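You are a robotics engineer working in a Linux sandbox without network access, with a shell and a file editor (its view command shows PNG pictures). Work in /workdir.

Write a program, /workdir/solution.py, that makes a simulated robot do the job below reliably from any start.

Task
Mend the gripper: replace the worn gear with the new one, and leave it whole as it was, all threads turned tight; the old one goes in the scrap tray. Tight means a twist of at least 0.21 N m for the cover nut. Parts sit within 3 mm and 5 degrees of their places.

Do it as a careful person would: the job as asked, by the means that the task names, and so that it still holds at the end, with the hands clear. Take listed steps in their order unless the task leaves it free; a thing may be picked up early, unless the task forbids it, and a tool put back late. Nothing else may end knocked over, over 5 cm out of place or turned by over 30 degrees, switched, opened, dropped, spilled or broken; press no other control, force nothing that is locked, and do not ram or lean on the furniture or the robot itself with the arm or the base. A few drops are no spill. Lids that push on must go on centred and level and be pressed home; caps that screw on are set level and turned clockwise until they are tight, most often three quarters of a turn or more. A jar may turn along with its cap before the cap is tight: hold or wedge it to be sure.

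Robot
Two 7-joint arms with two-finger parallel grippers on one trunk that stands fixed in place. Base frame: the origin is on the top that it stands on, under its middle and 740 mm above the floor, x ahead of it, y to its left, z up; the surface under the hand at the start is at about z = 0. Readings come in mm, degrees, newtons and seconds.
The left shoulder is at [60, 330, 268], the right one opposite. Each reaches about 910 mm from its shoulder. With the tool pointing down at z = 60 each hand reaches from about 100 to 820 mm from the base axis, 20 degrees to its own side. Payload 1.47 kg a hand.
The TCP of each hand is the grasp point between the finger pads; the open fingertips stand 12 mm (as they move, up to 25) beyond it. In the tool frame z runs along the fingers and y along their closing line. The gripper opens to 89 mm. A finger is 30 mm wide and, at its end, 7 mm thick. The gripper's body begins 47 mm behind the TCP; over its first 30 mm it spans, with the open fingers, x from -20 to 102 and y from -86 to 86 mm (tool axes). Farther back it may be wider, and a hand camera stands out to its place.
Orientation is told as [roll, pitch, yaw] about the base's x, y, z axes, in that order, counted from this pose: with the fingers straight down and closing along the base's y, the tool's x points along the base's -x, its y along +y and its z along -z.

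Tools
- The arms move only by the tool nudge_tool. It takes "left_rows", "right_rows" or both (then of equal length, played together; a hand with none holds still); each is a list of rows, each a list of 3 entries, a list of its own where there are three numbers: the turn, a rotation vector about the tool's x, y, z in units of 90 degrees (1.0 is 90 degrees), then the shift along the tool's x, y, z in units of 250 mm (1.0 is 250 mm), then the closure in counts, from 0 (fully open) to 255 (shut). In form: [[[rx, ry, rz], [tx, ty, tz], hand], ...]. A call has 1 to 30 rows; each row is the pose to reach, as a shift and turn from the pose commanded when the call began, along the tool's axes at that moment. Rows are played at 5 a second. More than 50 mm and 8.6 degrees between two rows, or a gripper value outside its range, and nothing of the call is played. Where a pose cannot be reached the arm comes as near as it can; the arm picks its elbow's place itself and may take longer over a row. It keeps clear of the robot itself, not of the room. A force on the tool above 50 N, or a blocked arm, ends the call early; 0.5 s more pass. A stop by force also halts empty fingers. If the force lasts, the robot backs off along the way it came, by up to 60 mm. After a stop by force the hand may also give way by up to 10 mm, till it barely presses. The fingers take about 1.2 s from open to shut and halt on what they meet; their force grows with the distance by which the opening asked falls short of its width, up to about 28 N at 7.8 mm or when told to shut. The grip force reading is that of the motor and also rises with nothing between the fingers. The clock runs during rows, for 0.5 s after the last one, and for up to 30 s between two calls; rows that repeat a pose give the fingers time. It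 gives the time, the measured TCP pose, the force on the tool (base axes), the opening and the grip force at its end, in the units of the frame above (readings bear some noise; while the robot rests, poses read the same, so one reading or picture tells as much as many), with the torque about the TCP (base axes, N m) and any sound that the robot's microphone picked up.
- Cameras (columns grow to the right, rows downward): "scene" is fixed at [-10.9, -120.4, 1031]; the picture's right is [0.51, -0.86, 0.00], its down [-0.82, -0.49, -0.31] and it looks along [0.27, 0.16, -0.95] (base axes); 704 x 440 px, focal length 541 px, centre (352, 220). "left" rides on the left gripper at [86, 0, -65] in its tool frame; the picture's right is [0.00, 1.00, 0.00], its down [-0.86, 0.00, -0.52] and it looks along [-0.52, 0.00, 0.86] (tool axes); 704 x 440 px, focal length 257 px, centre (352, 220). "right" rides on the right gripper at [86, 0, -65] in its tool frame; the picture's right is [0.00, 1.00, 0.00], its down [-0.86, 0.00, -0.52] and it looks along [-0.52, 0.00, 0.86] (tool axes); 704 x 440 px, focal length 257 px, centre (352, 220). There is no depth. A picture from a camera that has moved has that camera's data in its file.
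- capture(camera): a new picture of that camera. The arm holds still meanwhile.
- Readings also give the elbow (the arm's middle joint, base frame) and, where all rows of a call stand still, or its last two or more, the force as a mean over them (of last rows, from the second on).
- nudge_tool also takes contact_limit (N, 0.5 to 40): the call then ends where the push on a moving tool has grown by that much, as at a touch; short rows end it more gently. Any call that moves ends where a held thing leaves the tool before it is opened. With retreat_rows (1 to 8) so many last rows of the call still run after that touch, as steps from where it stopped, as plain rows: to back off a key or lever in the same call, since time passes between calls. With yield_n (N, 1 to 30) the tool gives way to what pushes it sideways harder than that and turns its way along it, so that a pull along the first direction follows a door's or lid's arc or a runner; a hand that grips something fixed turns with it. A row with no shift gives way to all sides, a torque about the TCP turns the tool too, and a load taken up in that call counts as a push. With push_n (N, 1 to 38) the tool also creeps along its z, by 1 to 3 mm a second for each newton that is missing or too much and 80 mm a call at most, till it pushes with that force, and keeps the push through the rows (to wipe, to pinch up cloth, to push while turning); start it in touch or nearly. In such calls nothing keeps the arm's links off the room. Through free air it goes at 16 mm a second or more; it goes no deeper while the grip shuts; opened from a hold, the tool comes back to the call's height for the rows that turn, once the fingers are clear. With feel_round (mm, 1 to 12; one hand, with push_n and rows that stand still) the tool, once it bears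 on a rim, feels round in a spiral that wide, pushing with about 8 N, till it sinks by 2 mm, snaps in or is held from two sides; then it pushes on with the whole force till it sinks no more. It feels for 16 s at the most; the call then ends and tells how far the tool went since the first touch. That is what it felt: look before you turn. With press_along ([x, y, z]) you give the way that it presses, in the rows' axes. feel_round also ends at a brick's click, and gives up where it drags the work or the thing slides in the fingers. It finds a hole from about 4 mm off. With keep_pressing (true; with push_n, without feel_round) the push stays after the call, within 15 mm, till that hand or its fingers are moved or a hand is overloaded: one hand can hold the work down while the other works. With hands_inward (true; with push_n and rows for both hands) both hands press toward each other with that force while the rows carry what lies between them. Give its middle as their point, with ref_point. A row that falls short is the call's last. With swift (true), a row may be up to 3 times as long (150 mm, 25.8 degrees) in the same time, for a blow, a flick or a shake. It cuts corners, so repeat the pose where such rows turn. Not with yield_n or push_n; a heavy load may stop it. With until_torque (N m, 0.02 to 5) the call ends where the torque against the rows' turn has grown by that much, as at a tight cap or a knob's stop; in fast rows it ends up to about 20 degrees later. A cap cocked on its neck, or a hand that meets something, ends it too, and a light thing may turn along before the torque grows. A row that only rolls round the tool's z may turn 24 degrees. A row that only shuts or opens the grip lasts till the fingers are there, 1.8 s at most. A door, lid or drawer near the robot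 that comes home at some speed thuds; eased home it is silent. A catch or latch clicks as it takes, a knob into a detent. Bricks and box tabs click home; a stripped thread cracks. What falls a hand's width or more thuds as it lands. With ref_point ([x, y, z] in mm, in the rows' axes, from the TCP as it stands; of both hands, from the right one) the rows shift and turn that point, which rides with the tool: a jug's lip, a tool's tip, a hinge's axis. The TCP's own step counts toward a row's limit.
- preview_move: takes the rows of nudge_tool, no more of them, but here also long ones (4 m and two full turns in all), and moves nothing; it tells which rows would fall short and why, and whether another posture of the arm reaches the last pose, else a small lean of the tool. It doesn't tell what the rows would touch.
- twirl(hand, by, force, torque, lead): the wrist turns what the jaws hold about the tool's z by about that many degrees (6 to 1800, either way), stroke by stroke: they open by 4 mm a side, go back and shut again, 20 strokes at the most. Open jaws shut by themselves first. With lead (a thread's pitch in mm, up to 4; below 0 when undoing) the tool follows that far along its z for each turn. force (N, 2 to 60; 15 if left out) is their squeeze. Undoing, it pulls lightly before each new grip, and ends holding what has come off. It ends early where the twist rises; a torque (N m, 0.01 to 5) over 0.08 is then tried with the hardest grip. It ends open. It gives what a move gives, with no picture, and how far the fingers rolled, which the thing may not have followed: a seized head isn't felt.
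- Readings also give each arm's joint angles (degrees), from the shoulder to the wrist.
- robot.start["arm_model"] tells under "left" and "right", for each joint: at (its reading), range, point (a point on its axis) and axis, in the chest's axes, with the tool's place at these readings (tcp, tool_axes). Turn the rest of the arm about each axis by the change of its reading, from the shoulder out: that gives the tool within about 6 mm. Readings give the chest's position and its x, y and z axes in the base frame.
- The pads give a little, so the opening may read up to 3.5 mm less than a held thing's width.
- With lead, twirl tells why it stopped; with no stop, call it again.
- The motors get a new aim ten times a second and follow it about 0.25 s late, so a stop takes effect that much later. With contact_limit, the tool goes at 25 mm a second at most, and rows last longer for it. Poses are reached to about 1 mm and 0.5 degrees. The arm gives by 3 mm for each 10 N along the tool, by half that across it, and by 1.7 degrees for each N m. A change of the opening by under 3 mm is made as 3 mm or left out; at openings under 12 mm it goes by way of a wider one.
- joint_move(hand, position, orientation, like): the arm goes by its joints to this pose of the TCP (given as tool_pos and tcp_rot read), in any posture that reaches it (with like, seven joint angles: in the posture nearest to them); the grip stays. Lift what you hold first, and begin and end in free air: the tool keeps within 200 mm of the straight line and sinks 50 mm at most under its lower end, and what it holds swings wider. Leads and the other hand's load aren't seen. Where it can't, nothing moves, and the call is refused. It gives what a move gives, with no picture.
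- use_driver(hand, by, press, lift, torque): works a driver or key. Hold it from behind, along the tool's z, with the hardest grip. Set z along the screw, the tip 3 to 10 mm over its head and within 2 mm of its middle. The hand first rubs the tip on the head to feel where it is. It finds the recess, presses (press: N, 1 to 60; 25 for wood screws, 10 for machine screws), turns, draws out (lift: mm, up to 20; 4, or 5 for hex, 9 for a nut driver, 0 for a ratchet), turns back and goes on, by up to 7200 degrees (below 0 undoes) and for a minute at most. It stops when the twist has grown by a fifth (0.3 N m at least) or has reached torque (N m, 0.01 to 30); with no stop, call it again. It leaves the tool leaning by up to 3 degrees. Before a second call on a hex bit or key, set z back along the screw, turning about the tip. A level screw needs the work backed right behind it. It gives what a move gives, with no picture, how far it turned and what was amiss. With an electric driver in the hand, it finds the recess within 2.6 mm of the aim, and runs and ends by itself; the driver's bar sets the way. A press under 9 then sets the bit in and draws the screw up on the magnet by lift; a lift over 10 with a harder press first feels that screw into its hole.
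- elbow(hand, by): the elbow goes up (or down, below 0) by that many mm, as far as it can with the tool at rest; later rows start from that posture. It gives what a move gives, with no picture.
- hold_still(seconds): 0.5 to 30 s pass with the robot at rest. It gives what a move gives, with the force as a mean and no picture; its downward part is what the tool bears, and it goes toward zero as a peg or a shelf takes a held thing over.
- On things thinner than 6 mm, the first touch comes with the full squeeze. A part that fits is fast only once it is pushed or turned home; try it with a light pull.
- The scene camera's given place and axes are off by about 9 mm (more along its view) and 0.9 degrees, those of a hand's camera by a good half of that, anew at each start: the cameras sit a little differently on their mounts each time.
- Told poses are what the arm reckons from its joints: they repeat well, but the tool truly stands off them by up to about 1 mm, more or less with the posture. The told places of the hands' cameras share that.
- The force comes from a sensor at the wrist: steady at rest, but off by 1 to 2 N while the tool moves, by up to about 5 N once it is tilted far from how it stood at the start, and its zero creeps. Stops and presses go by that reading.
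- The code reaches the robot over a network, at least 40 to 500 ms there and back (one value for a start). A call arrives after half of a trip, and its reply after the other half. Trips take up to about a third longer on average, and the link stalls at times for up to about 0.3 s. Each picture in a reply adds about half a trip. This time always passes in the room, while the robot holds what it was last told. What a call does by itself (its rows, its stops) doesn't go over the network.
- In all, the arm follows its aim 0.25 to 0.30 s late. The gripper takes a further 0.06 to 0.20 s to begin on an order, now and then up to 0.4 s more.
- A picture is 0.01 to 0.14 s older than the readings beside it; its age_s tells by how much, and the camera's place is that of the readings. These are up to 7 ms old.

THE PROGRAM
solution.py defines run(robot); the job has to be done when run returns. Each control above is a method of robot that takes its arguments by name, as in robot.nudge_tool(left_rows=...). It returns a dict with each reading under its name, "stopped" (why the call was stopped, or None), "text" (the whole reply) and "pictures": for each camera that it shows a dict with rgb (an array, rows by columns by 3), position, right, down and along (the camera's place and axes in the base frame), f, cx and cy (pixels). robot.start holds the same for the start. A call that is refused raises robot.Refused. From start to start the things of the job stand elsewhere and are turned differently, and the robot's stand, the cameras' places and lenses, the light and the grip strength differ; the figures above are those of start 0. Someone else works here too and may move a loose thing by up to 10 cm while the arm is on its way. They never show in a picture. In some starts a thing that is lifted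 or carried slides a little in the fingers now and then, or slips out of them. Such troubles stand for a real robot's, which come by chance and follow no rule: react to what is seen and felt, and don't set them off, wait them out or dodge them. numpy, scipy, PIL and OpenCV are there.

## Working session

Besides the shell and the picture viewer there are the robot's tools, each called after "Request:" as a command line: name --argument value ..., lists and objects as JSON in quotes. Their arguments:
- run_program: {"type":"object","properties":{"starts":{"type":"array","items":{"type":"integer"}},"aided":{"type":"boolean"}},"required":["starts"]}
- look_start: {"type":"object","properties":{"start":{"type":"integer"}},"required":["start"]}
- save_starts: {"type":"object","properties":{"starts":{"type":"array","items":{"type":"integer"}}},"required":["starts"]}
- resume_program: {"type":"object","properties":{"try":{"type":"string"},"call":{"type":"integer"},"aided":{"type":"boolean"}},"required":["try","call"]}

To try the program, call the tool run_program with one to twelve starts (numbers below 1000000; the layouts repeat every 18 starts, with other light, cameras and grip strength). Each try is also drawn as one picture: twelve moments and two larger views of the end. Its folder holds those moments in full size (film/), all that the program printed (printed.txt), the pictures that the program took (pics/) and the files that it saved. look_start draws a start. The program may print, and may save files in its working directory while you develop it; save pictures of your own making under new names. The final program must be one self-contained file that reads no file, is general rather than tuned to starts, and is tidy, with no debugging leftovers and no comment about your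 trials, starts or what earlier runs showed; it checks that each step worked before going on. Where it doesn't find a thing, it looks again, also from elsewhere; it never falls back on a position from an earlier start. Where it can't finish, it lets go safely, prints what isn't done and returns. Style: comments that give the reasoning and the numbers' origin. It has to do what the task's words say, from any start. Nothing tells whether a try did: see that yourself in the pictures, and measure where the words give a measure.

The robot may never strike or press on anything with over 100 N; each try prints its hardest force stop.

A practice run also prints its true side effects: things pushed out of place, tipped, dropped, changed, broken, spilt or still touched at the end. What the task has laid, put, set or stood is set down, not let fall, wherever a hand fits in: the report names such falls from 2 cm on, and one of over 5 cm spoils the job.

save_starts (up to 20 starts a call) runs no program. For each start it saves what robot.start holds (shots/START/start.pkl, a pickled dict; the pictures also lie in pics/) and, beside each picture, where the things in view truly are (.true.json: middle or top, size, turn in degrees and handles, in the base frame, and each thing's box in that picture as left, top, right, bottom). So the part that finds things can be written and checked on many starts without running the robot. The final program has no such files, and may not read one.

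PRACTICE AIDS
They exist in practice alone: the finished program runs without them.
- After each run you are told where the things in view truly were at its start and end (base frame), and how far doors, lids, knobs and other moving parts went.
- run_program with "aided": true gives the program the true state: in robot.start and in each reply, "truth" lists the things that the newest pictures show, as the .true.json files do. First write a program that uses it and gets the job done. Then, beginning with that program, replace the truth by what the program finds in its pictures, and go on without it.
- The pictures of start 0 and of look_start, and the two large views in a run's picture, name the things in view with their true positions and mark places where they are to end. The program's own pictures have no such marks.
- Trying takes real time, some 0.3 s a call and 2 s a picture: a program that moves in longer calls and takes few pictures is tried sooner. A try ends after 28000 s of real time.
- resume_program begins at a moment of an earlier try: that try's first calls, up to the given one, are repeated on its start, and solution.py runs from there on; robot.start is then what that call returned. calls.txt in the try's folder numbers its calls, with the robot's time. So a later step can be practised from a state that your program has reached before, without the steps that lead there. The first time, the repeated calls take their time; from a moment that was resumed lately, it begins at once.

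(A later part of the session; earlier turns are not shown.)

View /tmp/m0.png

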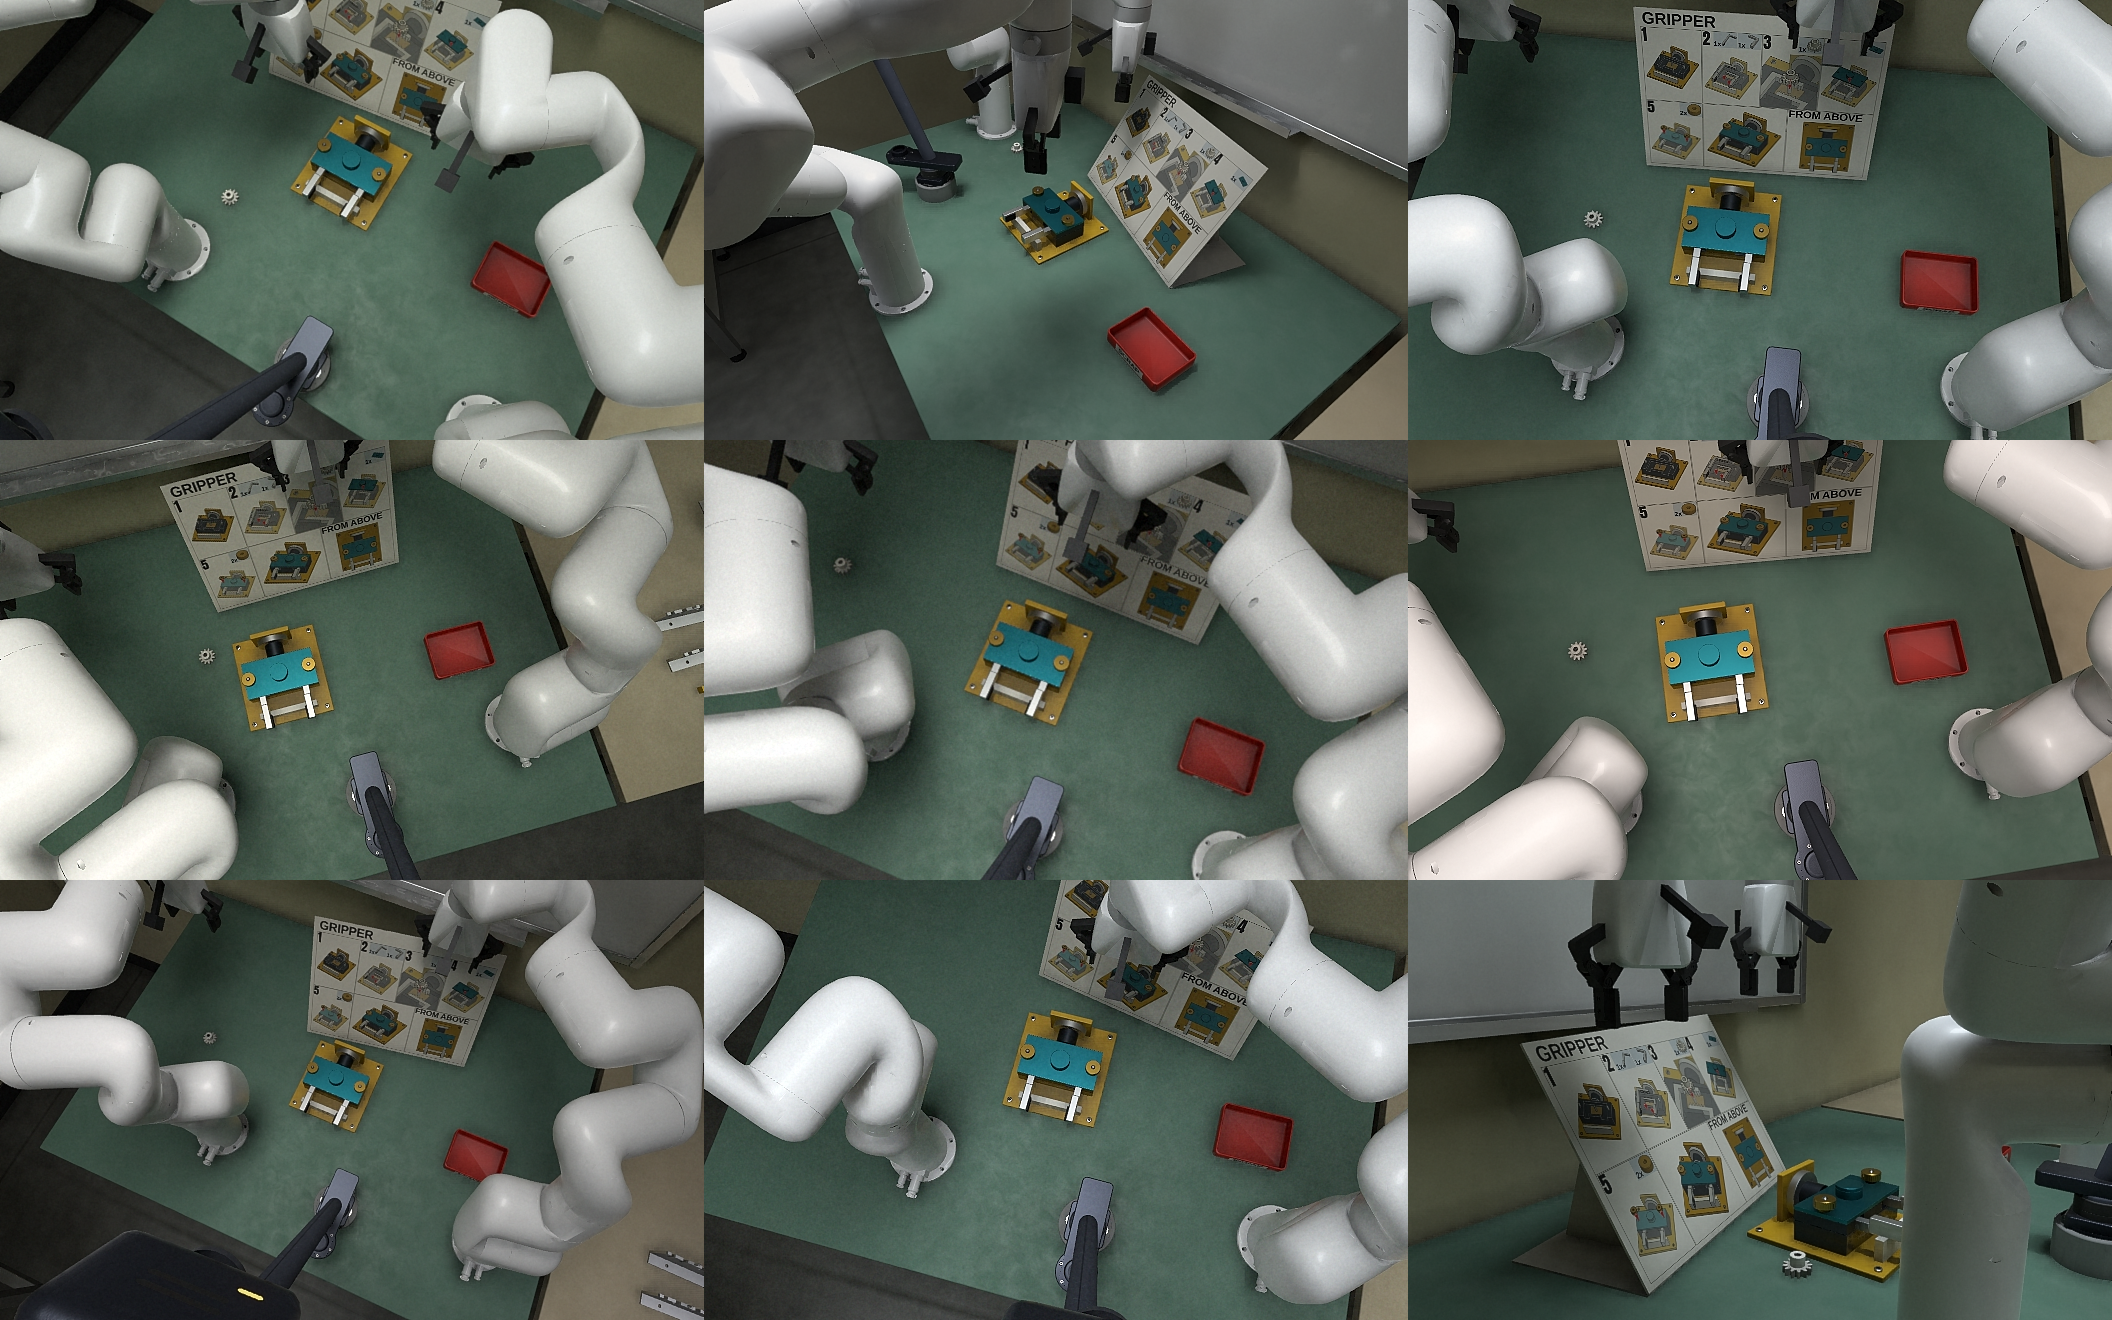

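View /tmp/m1.png

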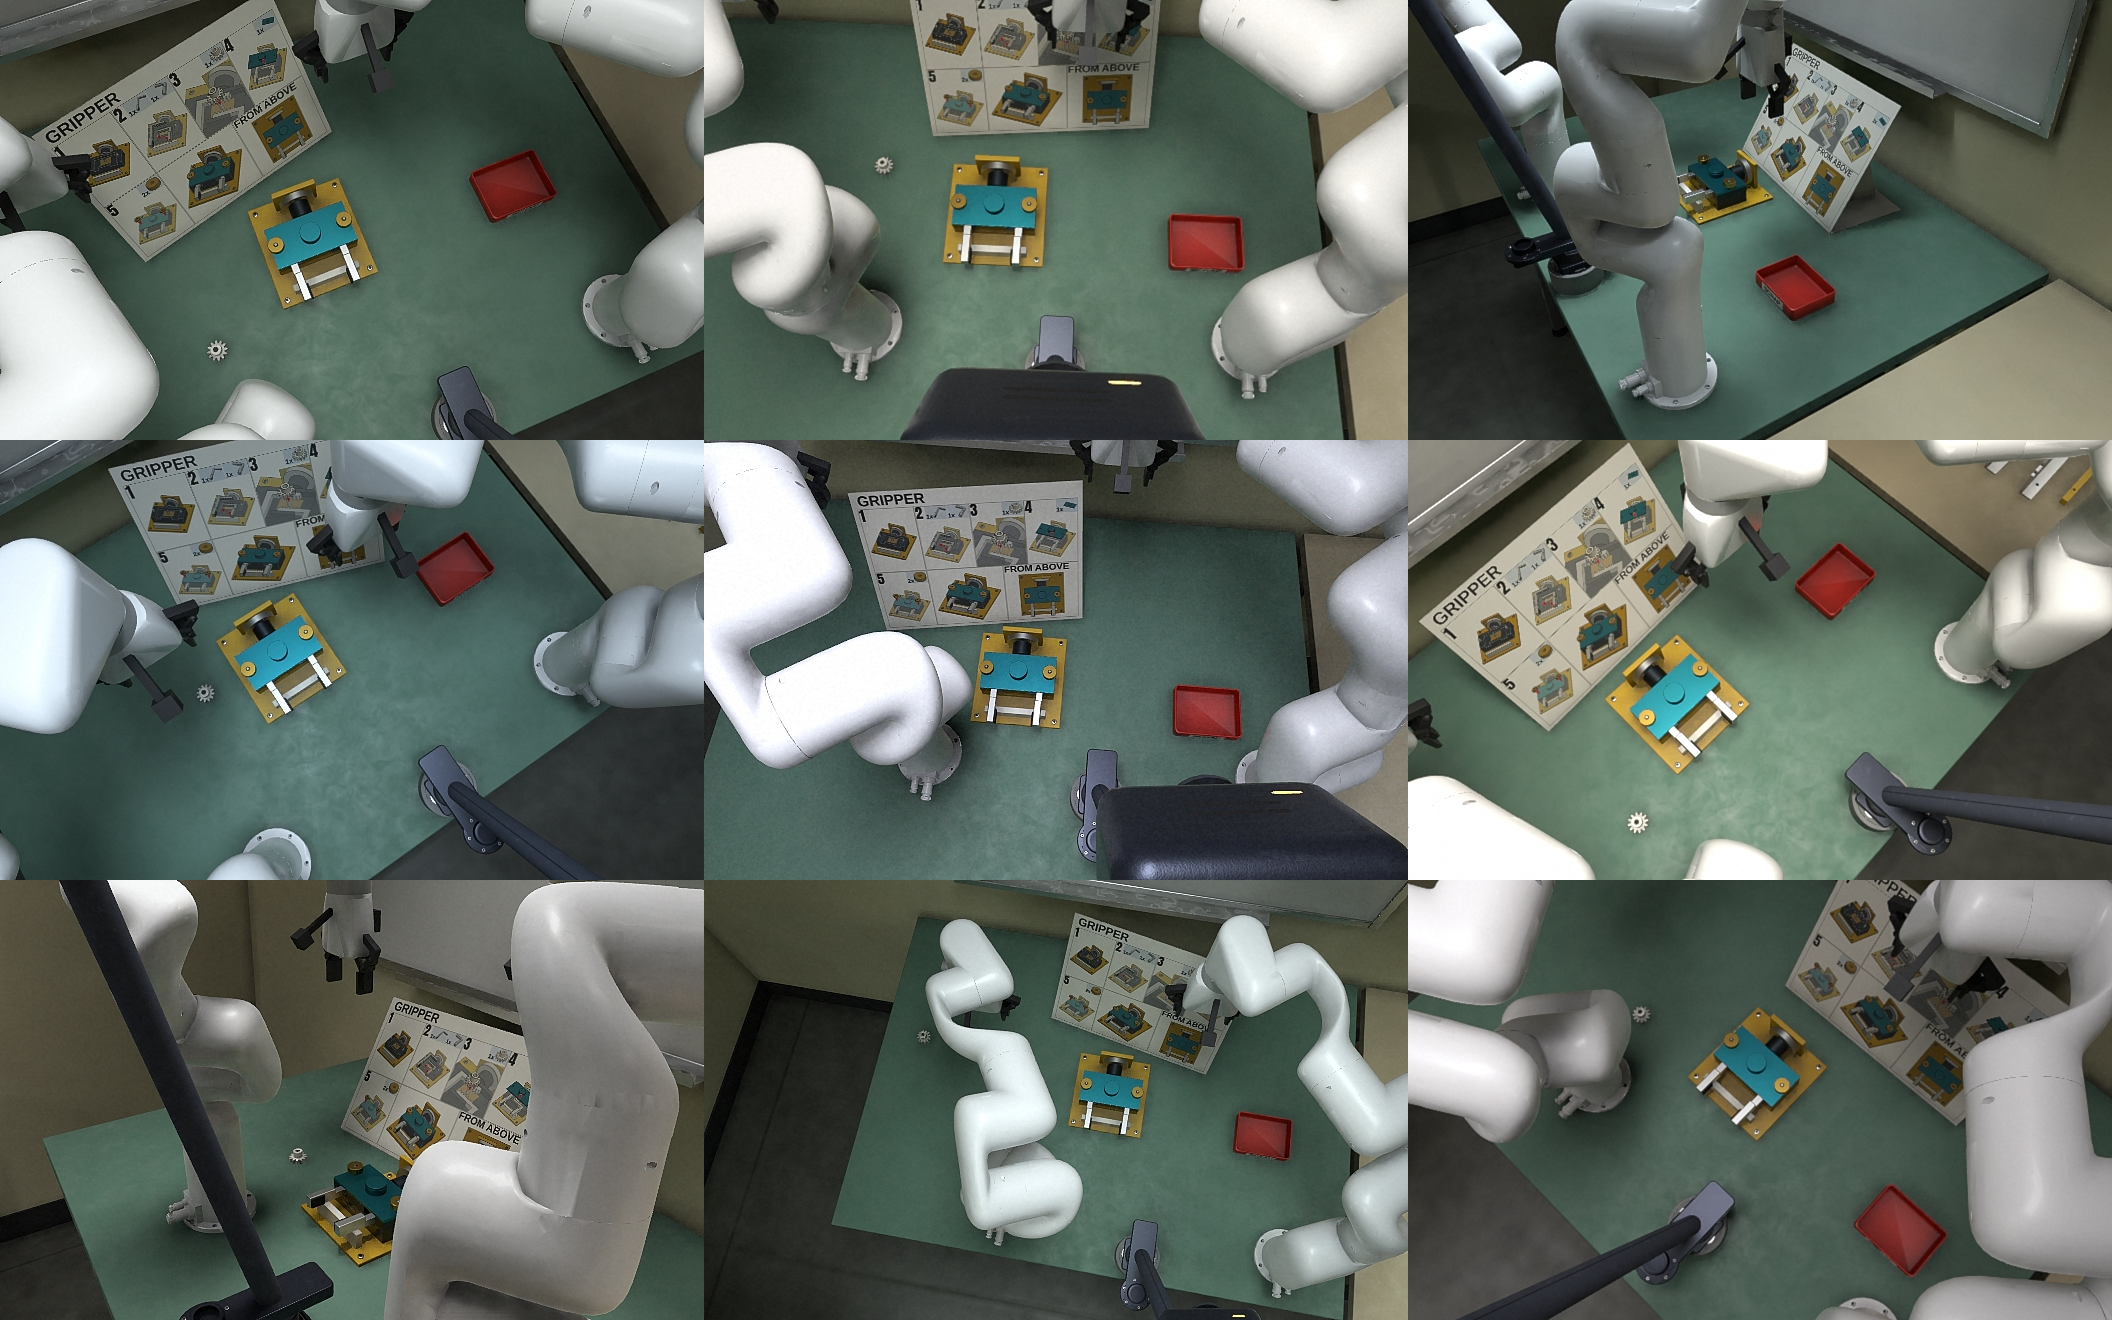

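```bash
mkdir -p /workdir/dev; cd /workdir; cat > dev/lib0.py <<'EOF'
import numpy as np, math, pickle
from scipy.spatial.transform import Rotation as Rot
R0 = np.diag([-1.0, 1.0, -1.0])
def rpy_to_R(rpy):
    return Rot.from_euler('xyz', rpy, degrees=True).as_matrix() @ R0
def R_to_rpy(R):
    return Rot.from_matrix(R @ R0).as_euler('xyz', degrees=True)
class Arm:
    def __init__(s, robot, side):
        s.robot=robot; s.side=side; s.grip=0
        s.take(robot.start)
        s.cp=s.p.copy(); s.cR=s.R.copy()
    def take(s, r):
        s.r=r
        s.p=np.array(r[s.side+'_tool_pos'],float); s.R=rpy_to_R(r[s.side+'_tcp_rot'])
        s.F=np.array(r[s.side+'_contact_force'],float); s.T=np.array(r[s.side+'_wrist_torque'],float)
        s.w=r[s.side+'_gripper_width']; s.q=r[s.side+'_joint angles']
    def log(s,tag=''):
        r=s.r
        print(tag,s.side,'t',r['t'],'p',s.p,'rot',r[s.side+'_tcp_rot'],'F',s.F,'T',s.T,'w',s.w,'gf',r[s.side+'_grip_force'],'q',s.q,'stop',r['stopped'],flush=True)
    def rows(s,p,R,step=40,ang=8,grip=None,n=None):
        d=s.cR.T@(np.array(p,float)-s.cp); rv=np.degrees(Rot.from_matrix(s.cR.T@R).as_rotvec())
        if n is None: n=max(1,math.ceil(np.linalg.norm(d)/step),math.ceil(np.linalg.norm(rv)/ang))
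        g=s.grip if grip is None else grip
        return [[list(rv*k/n/90),list(d*k/n/250),g] for k in range(1,n+1)]
    def move(s,p,R=None,step=40,ang=8,grip=None,hold=0,**kw):
        R=s.cR if R is None else R
        p=np.array(p,float)
        if grip is not None: s.grip=grip
        while True:
            rows=s.rows(p,R,step,ang)
            if len(rows)+hold<=30: break
            rows=rows[:25]
            r=s.robot.nudge_tool(**{s.side+'_rows':rows},**kw); s.take(r)
            s.cp=s.cp+s.cR@np.array(rows[-1][1])*250; s.cR=s.cR@Rot.from_rotvec(np.radians(np.array(rows[-1][0])*90)).as_matrix()
            if r['stopped']:
                s.cp=s.p.copy(); s.cR=s.R.copy(); return r
        rows+= [rows[-1]]*hold
        r=s.robot.nudge_tool(**{s.side+'_rows':rows},**kw); s.take(r)
        if r['stopped']: s.cp=s.p.copy(); s.cR=s.R.copy()
        else: s.cp=p.copy(); s.cR=R.copy()
        return r
    def sync(s):
        s.cp=s.p.copy(); s.cR=s.R.copy()
    def pic(s):
        r=s.robot.capture(camera=s.side); return r
def cam_pose(pos, look, yaw=0):
    """tool pose so that the hand camera is at pos and looks at 'look' (picture right = +y rotated by yaw)"""
    a=np.array(look,float)-np.array(pos,float); a/=np.linalg.norm(a)
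    y=np.array([-math.sin(math.radians(yaw)),math.cos(math.radians(yaw)),0]); y-=a*(a@y); y/=np.linalg.norm(y)
    d=np.cross(a,y)
    C=np.c_[y,d,a]; Ct=np.c_[[0,1,0],[-0.8556,0,-0.5176],[-0.5176,0,0.8556]]
    R=C@Ct.T; R=Rot.from_matrix(R).as_matrix()
    return np.array(pos)-R@np.array([86,0,-65.]),R
EOF
cat dev/lib0.py > solution.py; cat >> solution.py <<'EOF'
def run(robot):
    L=Arm(robot,'left'); Rr=Arm(robot,'right')
    Rr.move([350,-300,300]); Rr.log(); print(Rr.r['text']); print(Rr.r.keys(), Rr.r['pictures'].keys())
    for y in (330,200,80):
        p,R=cam_pose([400,y-20,300],[590,y,150])
        L.move(p,R); L.log(); r=L.pic()
    print(r['text'])
    L.move([375,120,200],rpy_to_R([0,0,0])); L.log(); L.pic()
    L.move([375,120,120],rpy_to_R([0,0,0])); L.log(); L.pic()
    L.move([375,182,100],rpy_to_R([0,0,0])); L.log(); L.pic()
    p,R=cam_pose([370,120,230],[370,120,50]); L.move(p,R); L.log(); L.pic()
    L.move([300,304,150],rpy_to_R([0,0,0]))
    L.move([220,304,60],rpy_to_R([0,0,0])); L.log(); L.pic()
EOF
```

```text
(no output)
```

Request:
run_program --starts '[0]' --aided true

```text
start 0: the program ran to its end; ended at 16 s after 18 calls; force stops 0; side effects: none; picture: runs/002_start0/film.png
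truly, at the start (base frame, mm): short jaw middle [316.0, 102.0, 46.0], turned -90.0 degrees; long jaw middle [337.0, 137.0, 46.0], turned -90.0 degrees; new gear middle [202.0, 304.0, 11.0], turned -178.0 degrees; gripper cover middle [375.0, 120.0, 60.0], turned -90.0 degrees; cover nut middle [375.0, 182.0, 63.0], turned -90.0 degrees; cover nut middle [375.0, 58.0, 63.0], turned -90.0 degrees; grip scrap top [335.0, -260.0, 4.0], turned -90.0 degrees; gripper leaflet middle [608.0, 202.0, 133.0], turned -84.0 degrees; scrap tray middle [335.0, -260.0, 15.0], turned -90.0 degrees
truly, at the end (base frame, mm): short jaw middle [316.0, 102.0, 46.0], turned -90.0 degrees; long jaw middle [337.0, 137.0, 46.0], turned -90.0 degrees; new gear middle [202.0, 304.0, 11.0], turned -178.0 degrees; gripper cover middle [375.0, 120.0, 60.0], turned -90.0 degrees; cover nut middle [375.0, 182.0, 63.0], turned -90.0 degrees; cover nut middle [375.0, 58.0, 63.0], turned -90.0 degrees; grip scrap top [335.0, -260.0, 4.0], turned -90.0 degrees; scrap tray middle [335.0, -260.0, 15.0], turned -90.0 degrees; gripper leaflet middle [608.0, 202.0, 133.0], turned -84.0 degrees
0.1, 0.0]
left_wrist_torque: [0.02, -0.01, 0.0]
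left_gripper_width: 88.8
left_grip_force: 0.0
left_joint angles: [66.0, -38.2, -40.4, 132.5, -24.0, 79.4, -143.1]
left_elbow: [30.0, 480.0, 523.0]
right_tool_pos: [350.1, -300.4, 299.6]
right_tcp_rot: [0.1, 0.0, -0.2]
right_contact_force: [0.4, 0.5, -0.1]
right_wrist_torque: [-0.07, 0.06, 0.0]
right_gripper_width: 88.8
right_grip_force: 0.0
right_joint angles: [31.8, -39.9, -19.0, 137.5, -12.1, 81.0, -160.9]
right_elbow: [-57.8, -423.0, 524.8]
right joints allow a turn about the tool's z of: [360.0, -90.0]
chest position: [0.0, 0.1, 268.0]
chest axes: [[1.0, -0.0001, 0.0], [0.0001, 1.0, 0.0], [0.0, 0.0, 1.0]]
dict_keys(['stopped', 'text', 't', 'left_tool_pos', 'left_tcp_rot', 'left_contact_force', 'left_wrist_torque', 'left_gripper_width', 'left_grip_force', 'left_joint angles', 'left_elbow', 'right_tool_pos', 'right_tcp_rot', 'right_contact_force', 'right_wrist_torque', 'right_gripper_width', 'right_grip_force', 'right_joint angles', 'right_elbow', "right joints allow a turn about the tool's z of", 'chest position', 'chest axes', 'truth', 'pictures']) dict_keys([])
 left t 3.4 p [502.9 318.2 269.2] rot [3.0, -20.4, 2.7] F [-0.1 -0.8  0.1] T [0.11 0.   0.03] w 88.8 gf 0.1 q [60.5, -32.7, -49.3, 134.8, -40.9, 54.1, -144.0] stop None
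 left t 5.0 p [502.8 188.4 269.7] rot [3.0, -20.7, 2.8] F [ 0.4 -0.7  0. ] T [0.1  0.07 0.03] w 88.8 gf 0.0 q [70.1, -20.3, -43.4, 129.8, -33.9, 52.7, -132.2] stop None
 left t 6.5 p [503.4  68.2 269.8] rot [3.0, -20.6, 2.8] F [ 0.4 -0.7  0.4] T [0.09 0.07 0.04] w 88.8 gf 0.1 q [76.1, -3.7, -39.2, 118.2, -22.5, 52.5, -128.2] stop None
taken
 left t 8.1 p [374.5 120.1 199.9] rot [-0.1, 0.1, -0.3] F [ 0.1 -0.2  0.1] T [ 0.04  0.01 -0.01] w 88.8 gf 0.1 q [78.3, -21.2, -41.6, 137.5, -16.0, 59.6, -133.4] stop None
 left t 9.2 p [375.7 120.5 119.6] rot [0.2, 0.4, -0.2] F [-0.2 -0.1 -0.3] T [ 0.02 -0.05 -0.01] w 88.8 gf 0.1 q [80.1, -10.6, -46.7, 144.3, -11.0, 44.0, -138.2] stop None
 left t 10.4 p [374.7 182.3  99.5] rot [-0.1, 0.2, -0.2] F [-0.4 -0.1 -0.2] T [ 0.02 -0.06  0.  ] w 88.8 gf 0.1 q [74.9, -16.3, -51.4, 151.3, -19.3, 40.8, -140.6] stop None
 left t 12.0 p [409.7 119.8 129.7] rot [0.1, 31.1, 0.0] F [-0.4  1.1 -0.5] T [-0.14 -0.02  0.09] w 88.8 gf 0.1 q [69.9, 27.0, -52.2, 109.6, 28.6, 86.9, -175.2] stop None
 left t 15.6 p [238.3 303.6  80.2] rot [0.0, 0.1, 0.1] F [-0.4  0.2 -0.1] T [-0.03 -0.05  0.  ] w 88.8 gf 0.1 q [36.7, -65.4, -44.6, 181.0, -44.8, 64.7, -142.3] stop None
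```

```bash
cd /workdir; ls runs/002_start0 runs/002_start0/pics; cat runs/002_start0/calls.txt | cut -c1-200; head -20 runs/002_start0/printed.txt
cat > dev/mont.py <<'EOF'
import sys
from PIL import Image
# usage: mont.py out cols scale [crop l,t,r,b or -] files...
out,cols,sc,crop=sys.argv[1],int(sys.argv[2]),float(sys.argv[3]),sys.argv[4]
ims=[Image.open(f).convert('RGB') for f in sys.argv[5:]]
if crop!='-': ims=[i.crop(tuple(map(int,crop.split(',')))) for i in ims]
ims=[i.resize((int(i.width*sc),int(i.height*sc)),Image.BICUBIC) for i in ims]
w=max(i.width for i in ims);h=max(i.height for i in ims)
W=Image.new('RGB',(w*cols,h*((len(ims)+cols-1)//cols)))
for k,i in enumerate(ims): W.paste(i,(w*(k%cols),h*(k//cols)))
W.save(out)
EOF
```

```text
runs/002_start0:
calls.txt
film
film.png
pics
printed.txt
solution.py

runs/002_start0/pics:
000_left.json
000_left.png
000_right.json
000_right.png
000_scene.json
000_scene.png
003_left.json
003_left.png
005_left.json
005_left.png
008_left.json
008_left.png
010_left.json
010_left.png
012_left.json
012_left.png
015_left.json
015_left.png
017_left.json
017_left.png
021_left.json
021_left.png
1 2.0 s nudge_tool
2 3.4 s nudge_tool
3 3.5 s capture
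4 5.0 s nudge_tool
5 5.0 s capture
6 6.5 s nudge_tool
7 6.6 s capture
8 8.1 s nudge_tool
9 8.2 s capture
10 9.2 s nudge_tool
11 9.3 s capture
12 10.4 s nudge_tool
13 10.5 s capture
14 12.0 s nudge_tool
15 12.1 s capture
16 14.2 s nudge_tool
17 15.6 s nudge_tool
18 15.7 s capture
 right t 2.0 p [ 350.1 -300.4  299.6] rot [0.1, 0.0, -0.2] F [ 0.4  0.5 -0.1] T [-0.07  0.06  0.  ] w 88.8 gf 0.0 q [31.8, -39.9, -19.0, 137.5, -12.1, 81.0, -160.9] stop None
t: 2.0
left_tool_pos: [389.5, 250.1, 282.8]
left_tcp_rot: [0.0, 0.0, 0.0]
left_contact_force: [-0.1, -0.1, 0.0]
left_wrist_torque: [0.02, -0.01, 0.0]
left_gripper_width: 88.8
left_grip_force: 0.0
left_joint angles: [66.0, -38.2, -40.4, 132.5, -24.0, 79.4, -143.1]
left_elbow: [30.0, 480.0, 523.0]
right_tool_pos: [350.1, -300.4, 299.6]
right_tcp_rot: [0.1, 0.0, -0.2]
right_contact_force: [0.4, 0.5, -0.1]
right_wrist_torque: [-0.07, 0.06, 0.0]
right_gripper_width: 88.8
right_grip_force: 0.0
right_joint angles: [31.8, -39.9, -19.0, 137.5, -12.1, 81.0, -160.9]
right_elbow: [-57.8, -423.0, 524.8]
right joints allow a turn about the tool's z of: [360.0, -90.0]
chest position: [0.0, 0.1, 268.0]
```

```bash
cd /workdir; P=runs/002_start0/pics; python3 -c "
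from PIL import Image
W=Image.new('RGB',(1408,880*2))
for k,n in enumerate(['003','008']):
    W.paste(Image.open('$P/'+n+'_left.png').rotate(180).resize((1408,880),Image.BICUBIC),(0,880*k))
W.save('/tmp/a.png')"; python3 dev/mont.py /tmp/b.png 2 1.4 - $P/010_left.png $P/012_left.png $P/015_left.png $P/017_left.png $P/021_left.png
```

```text
(no output)
```

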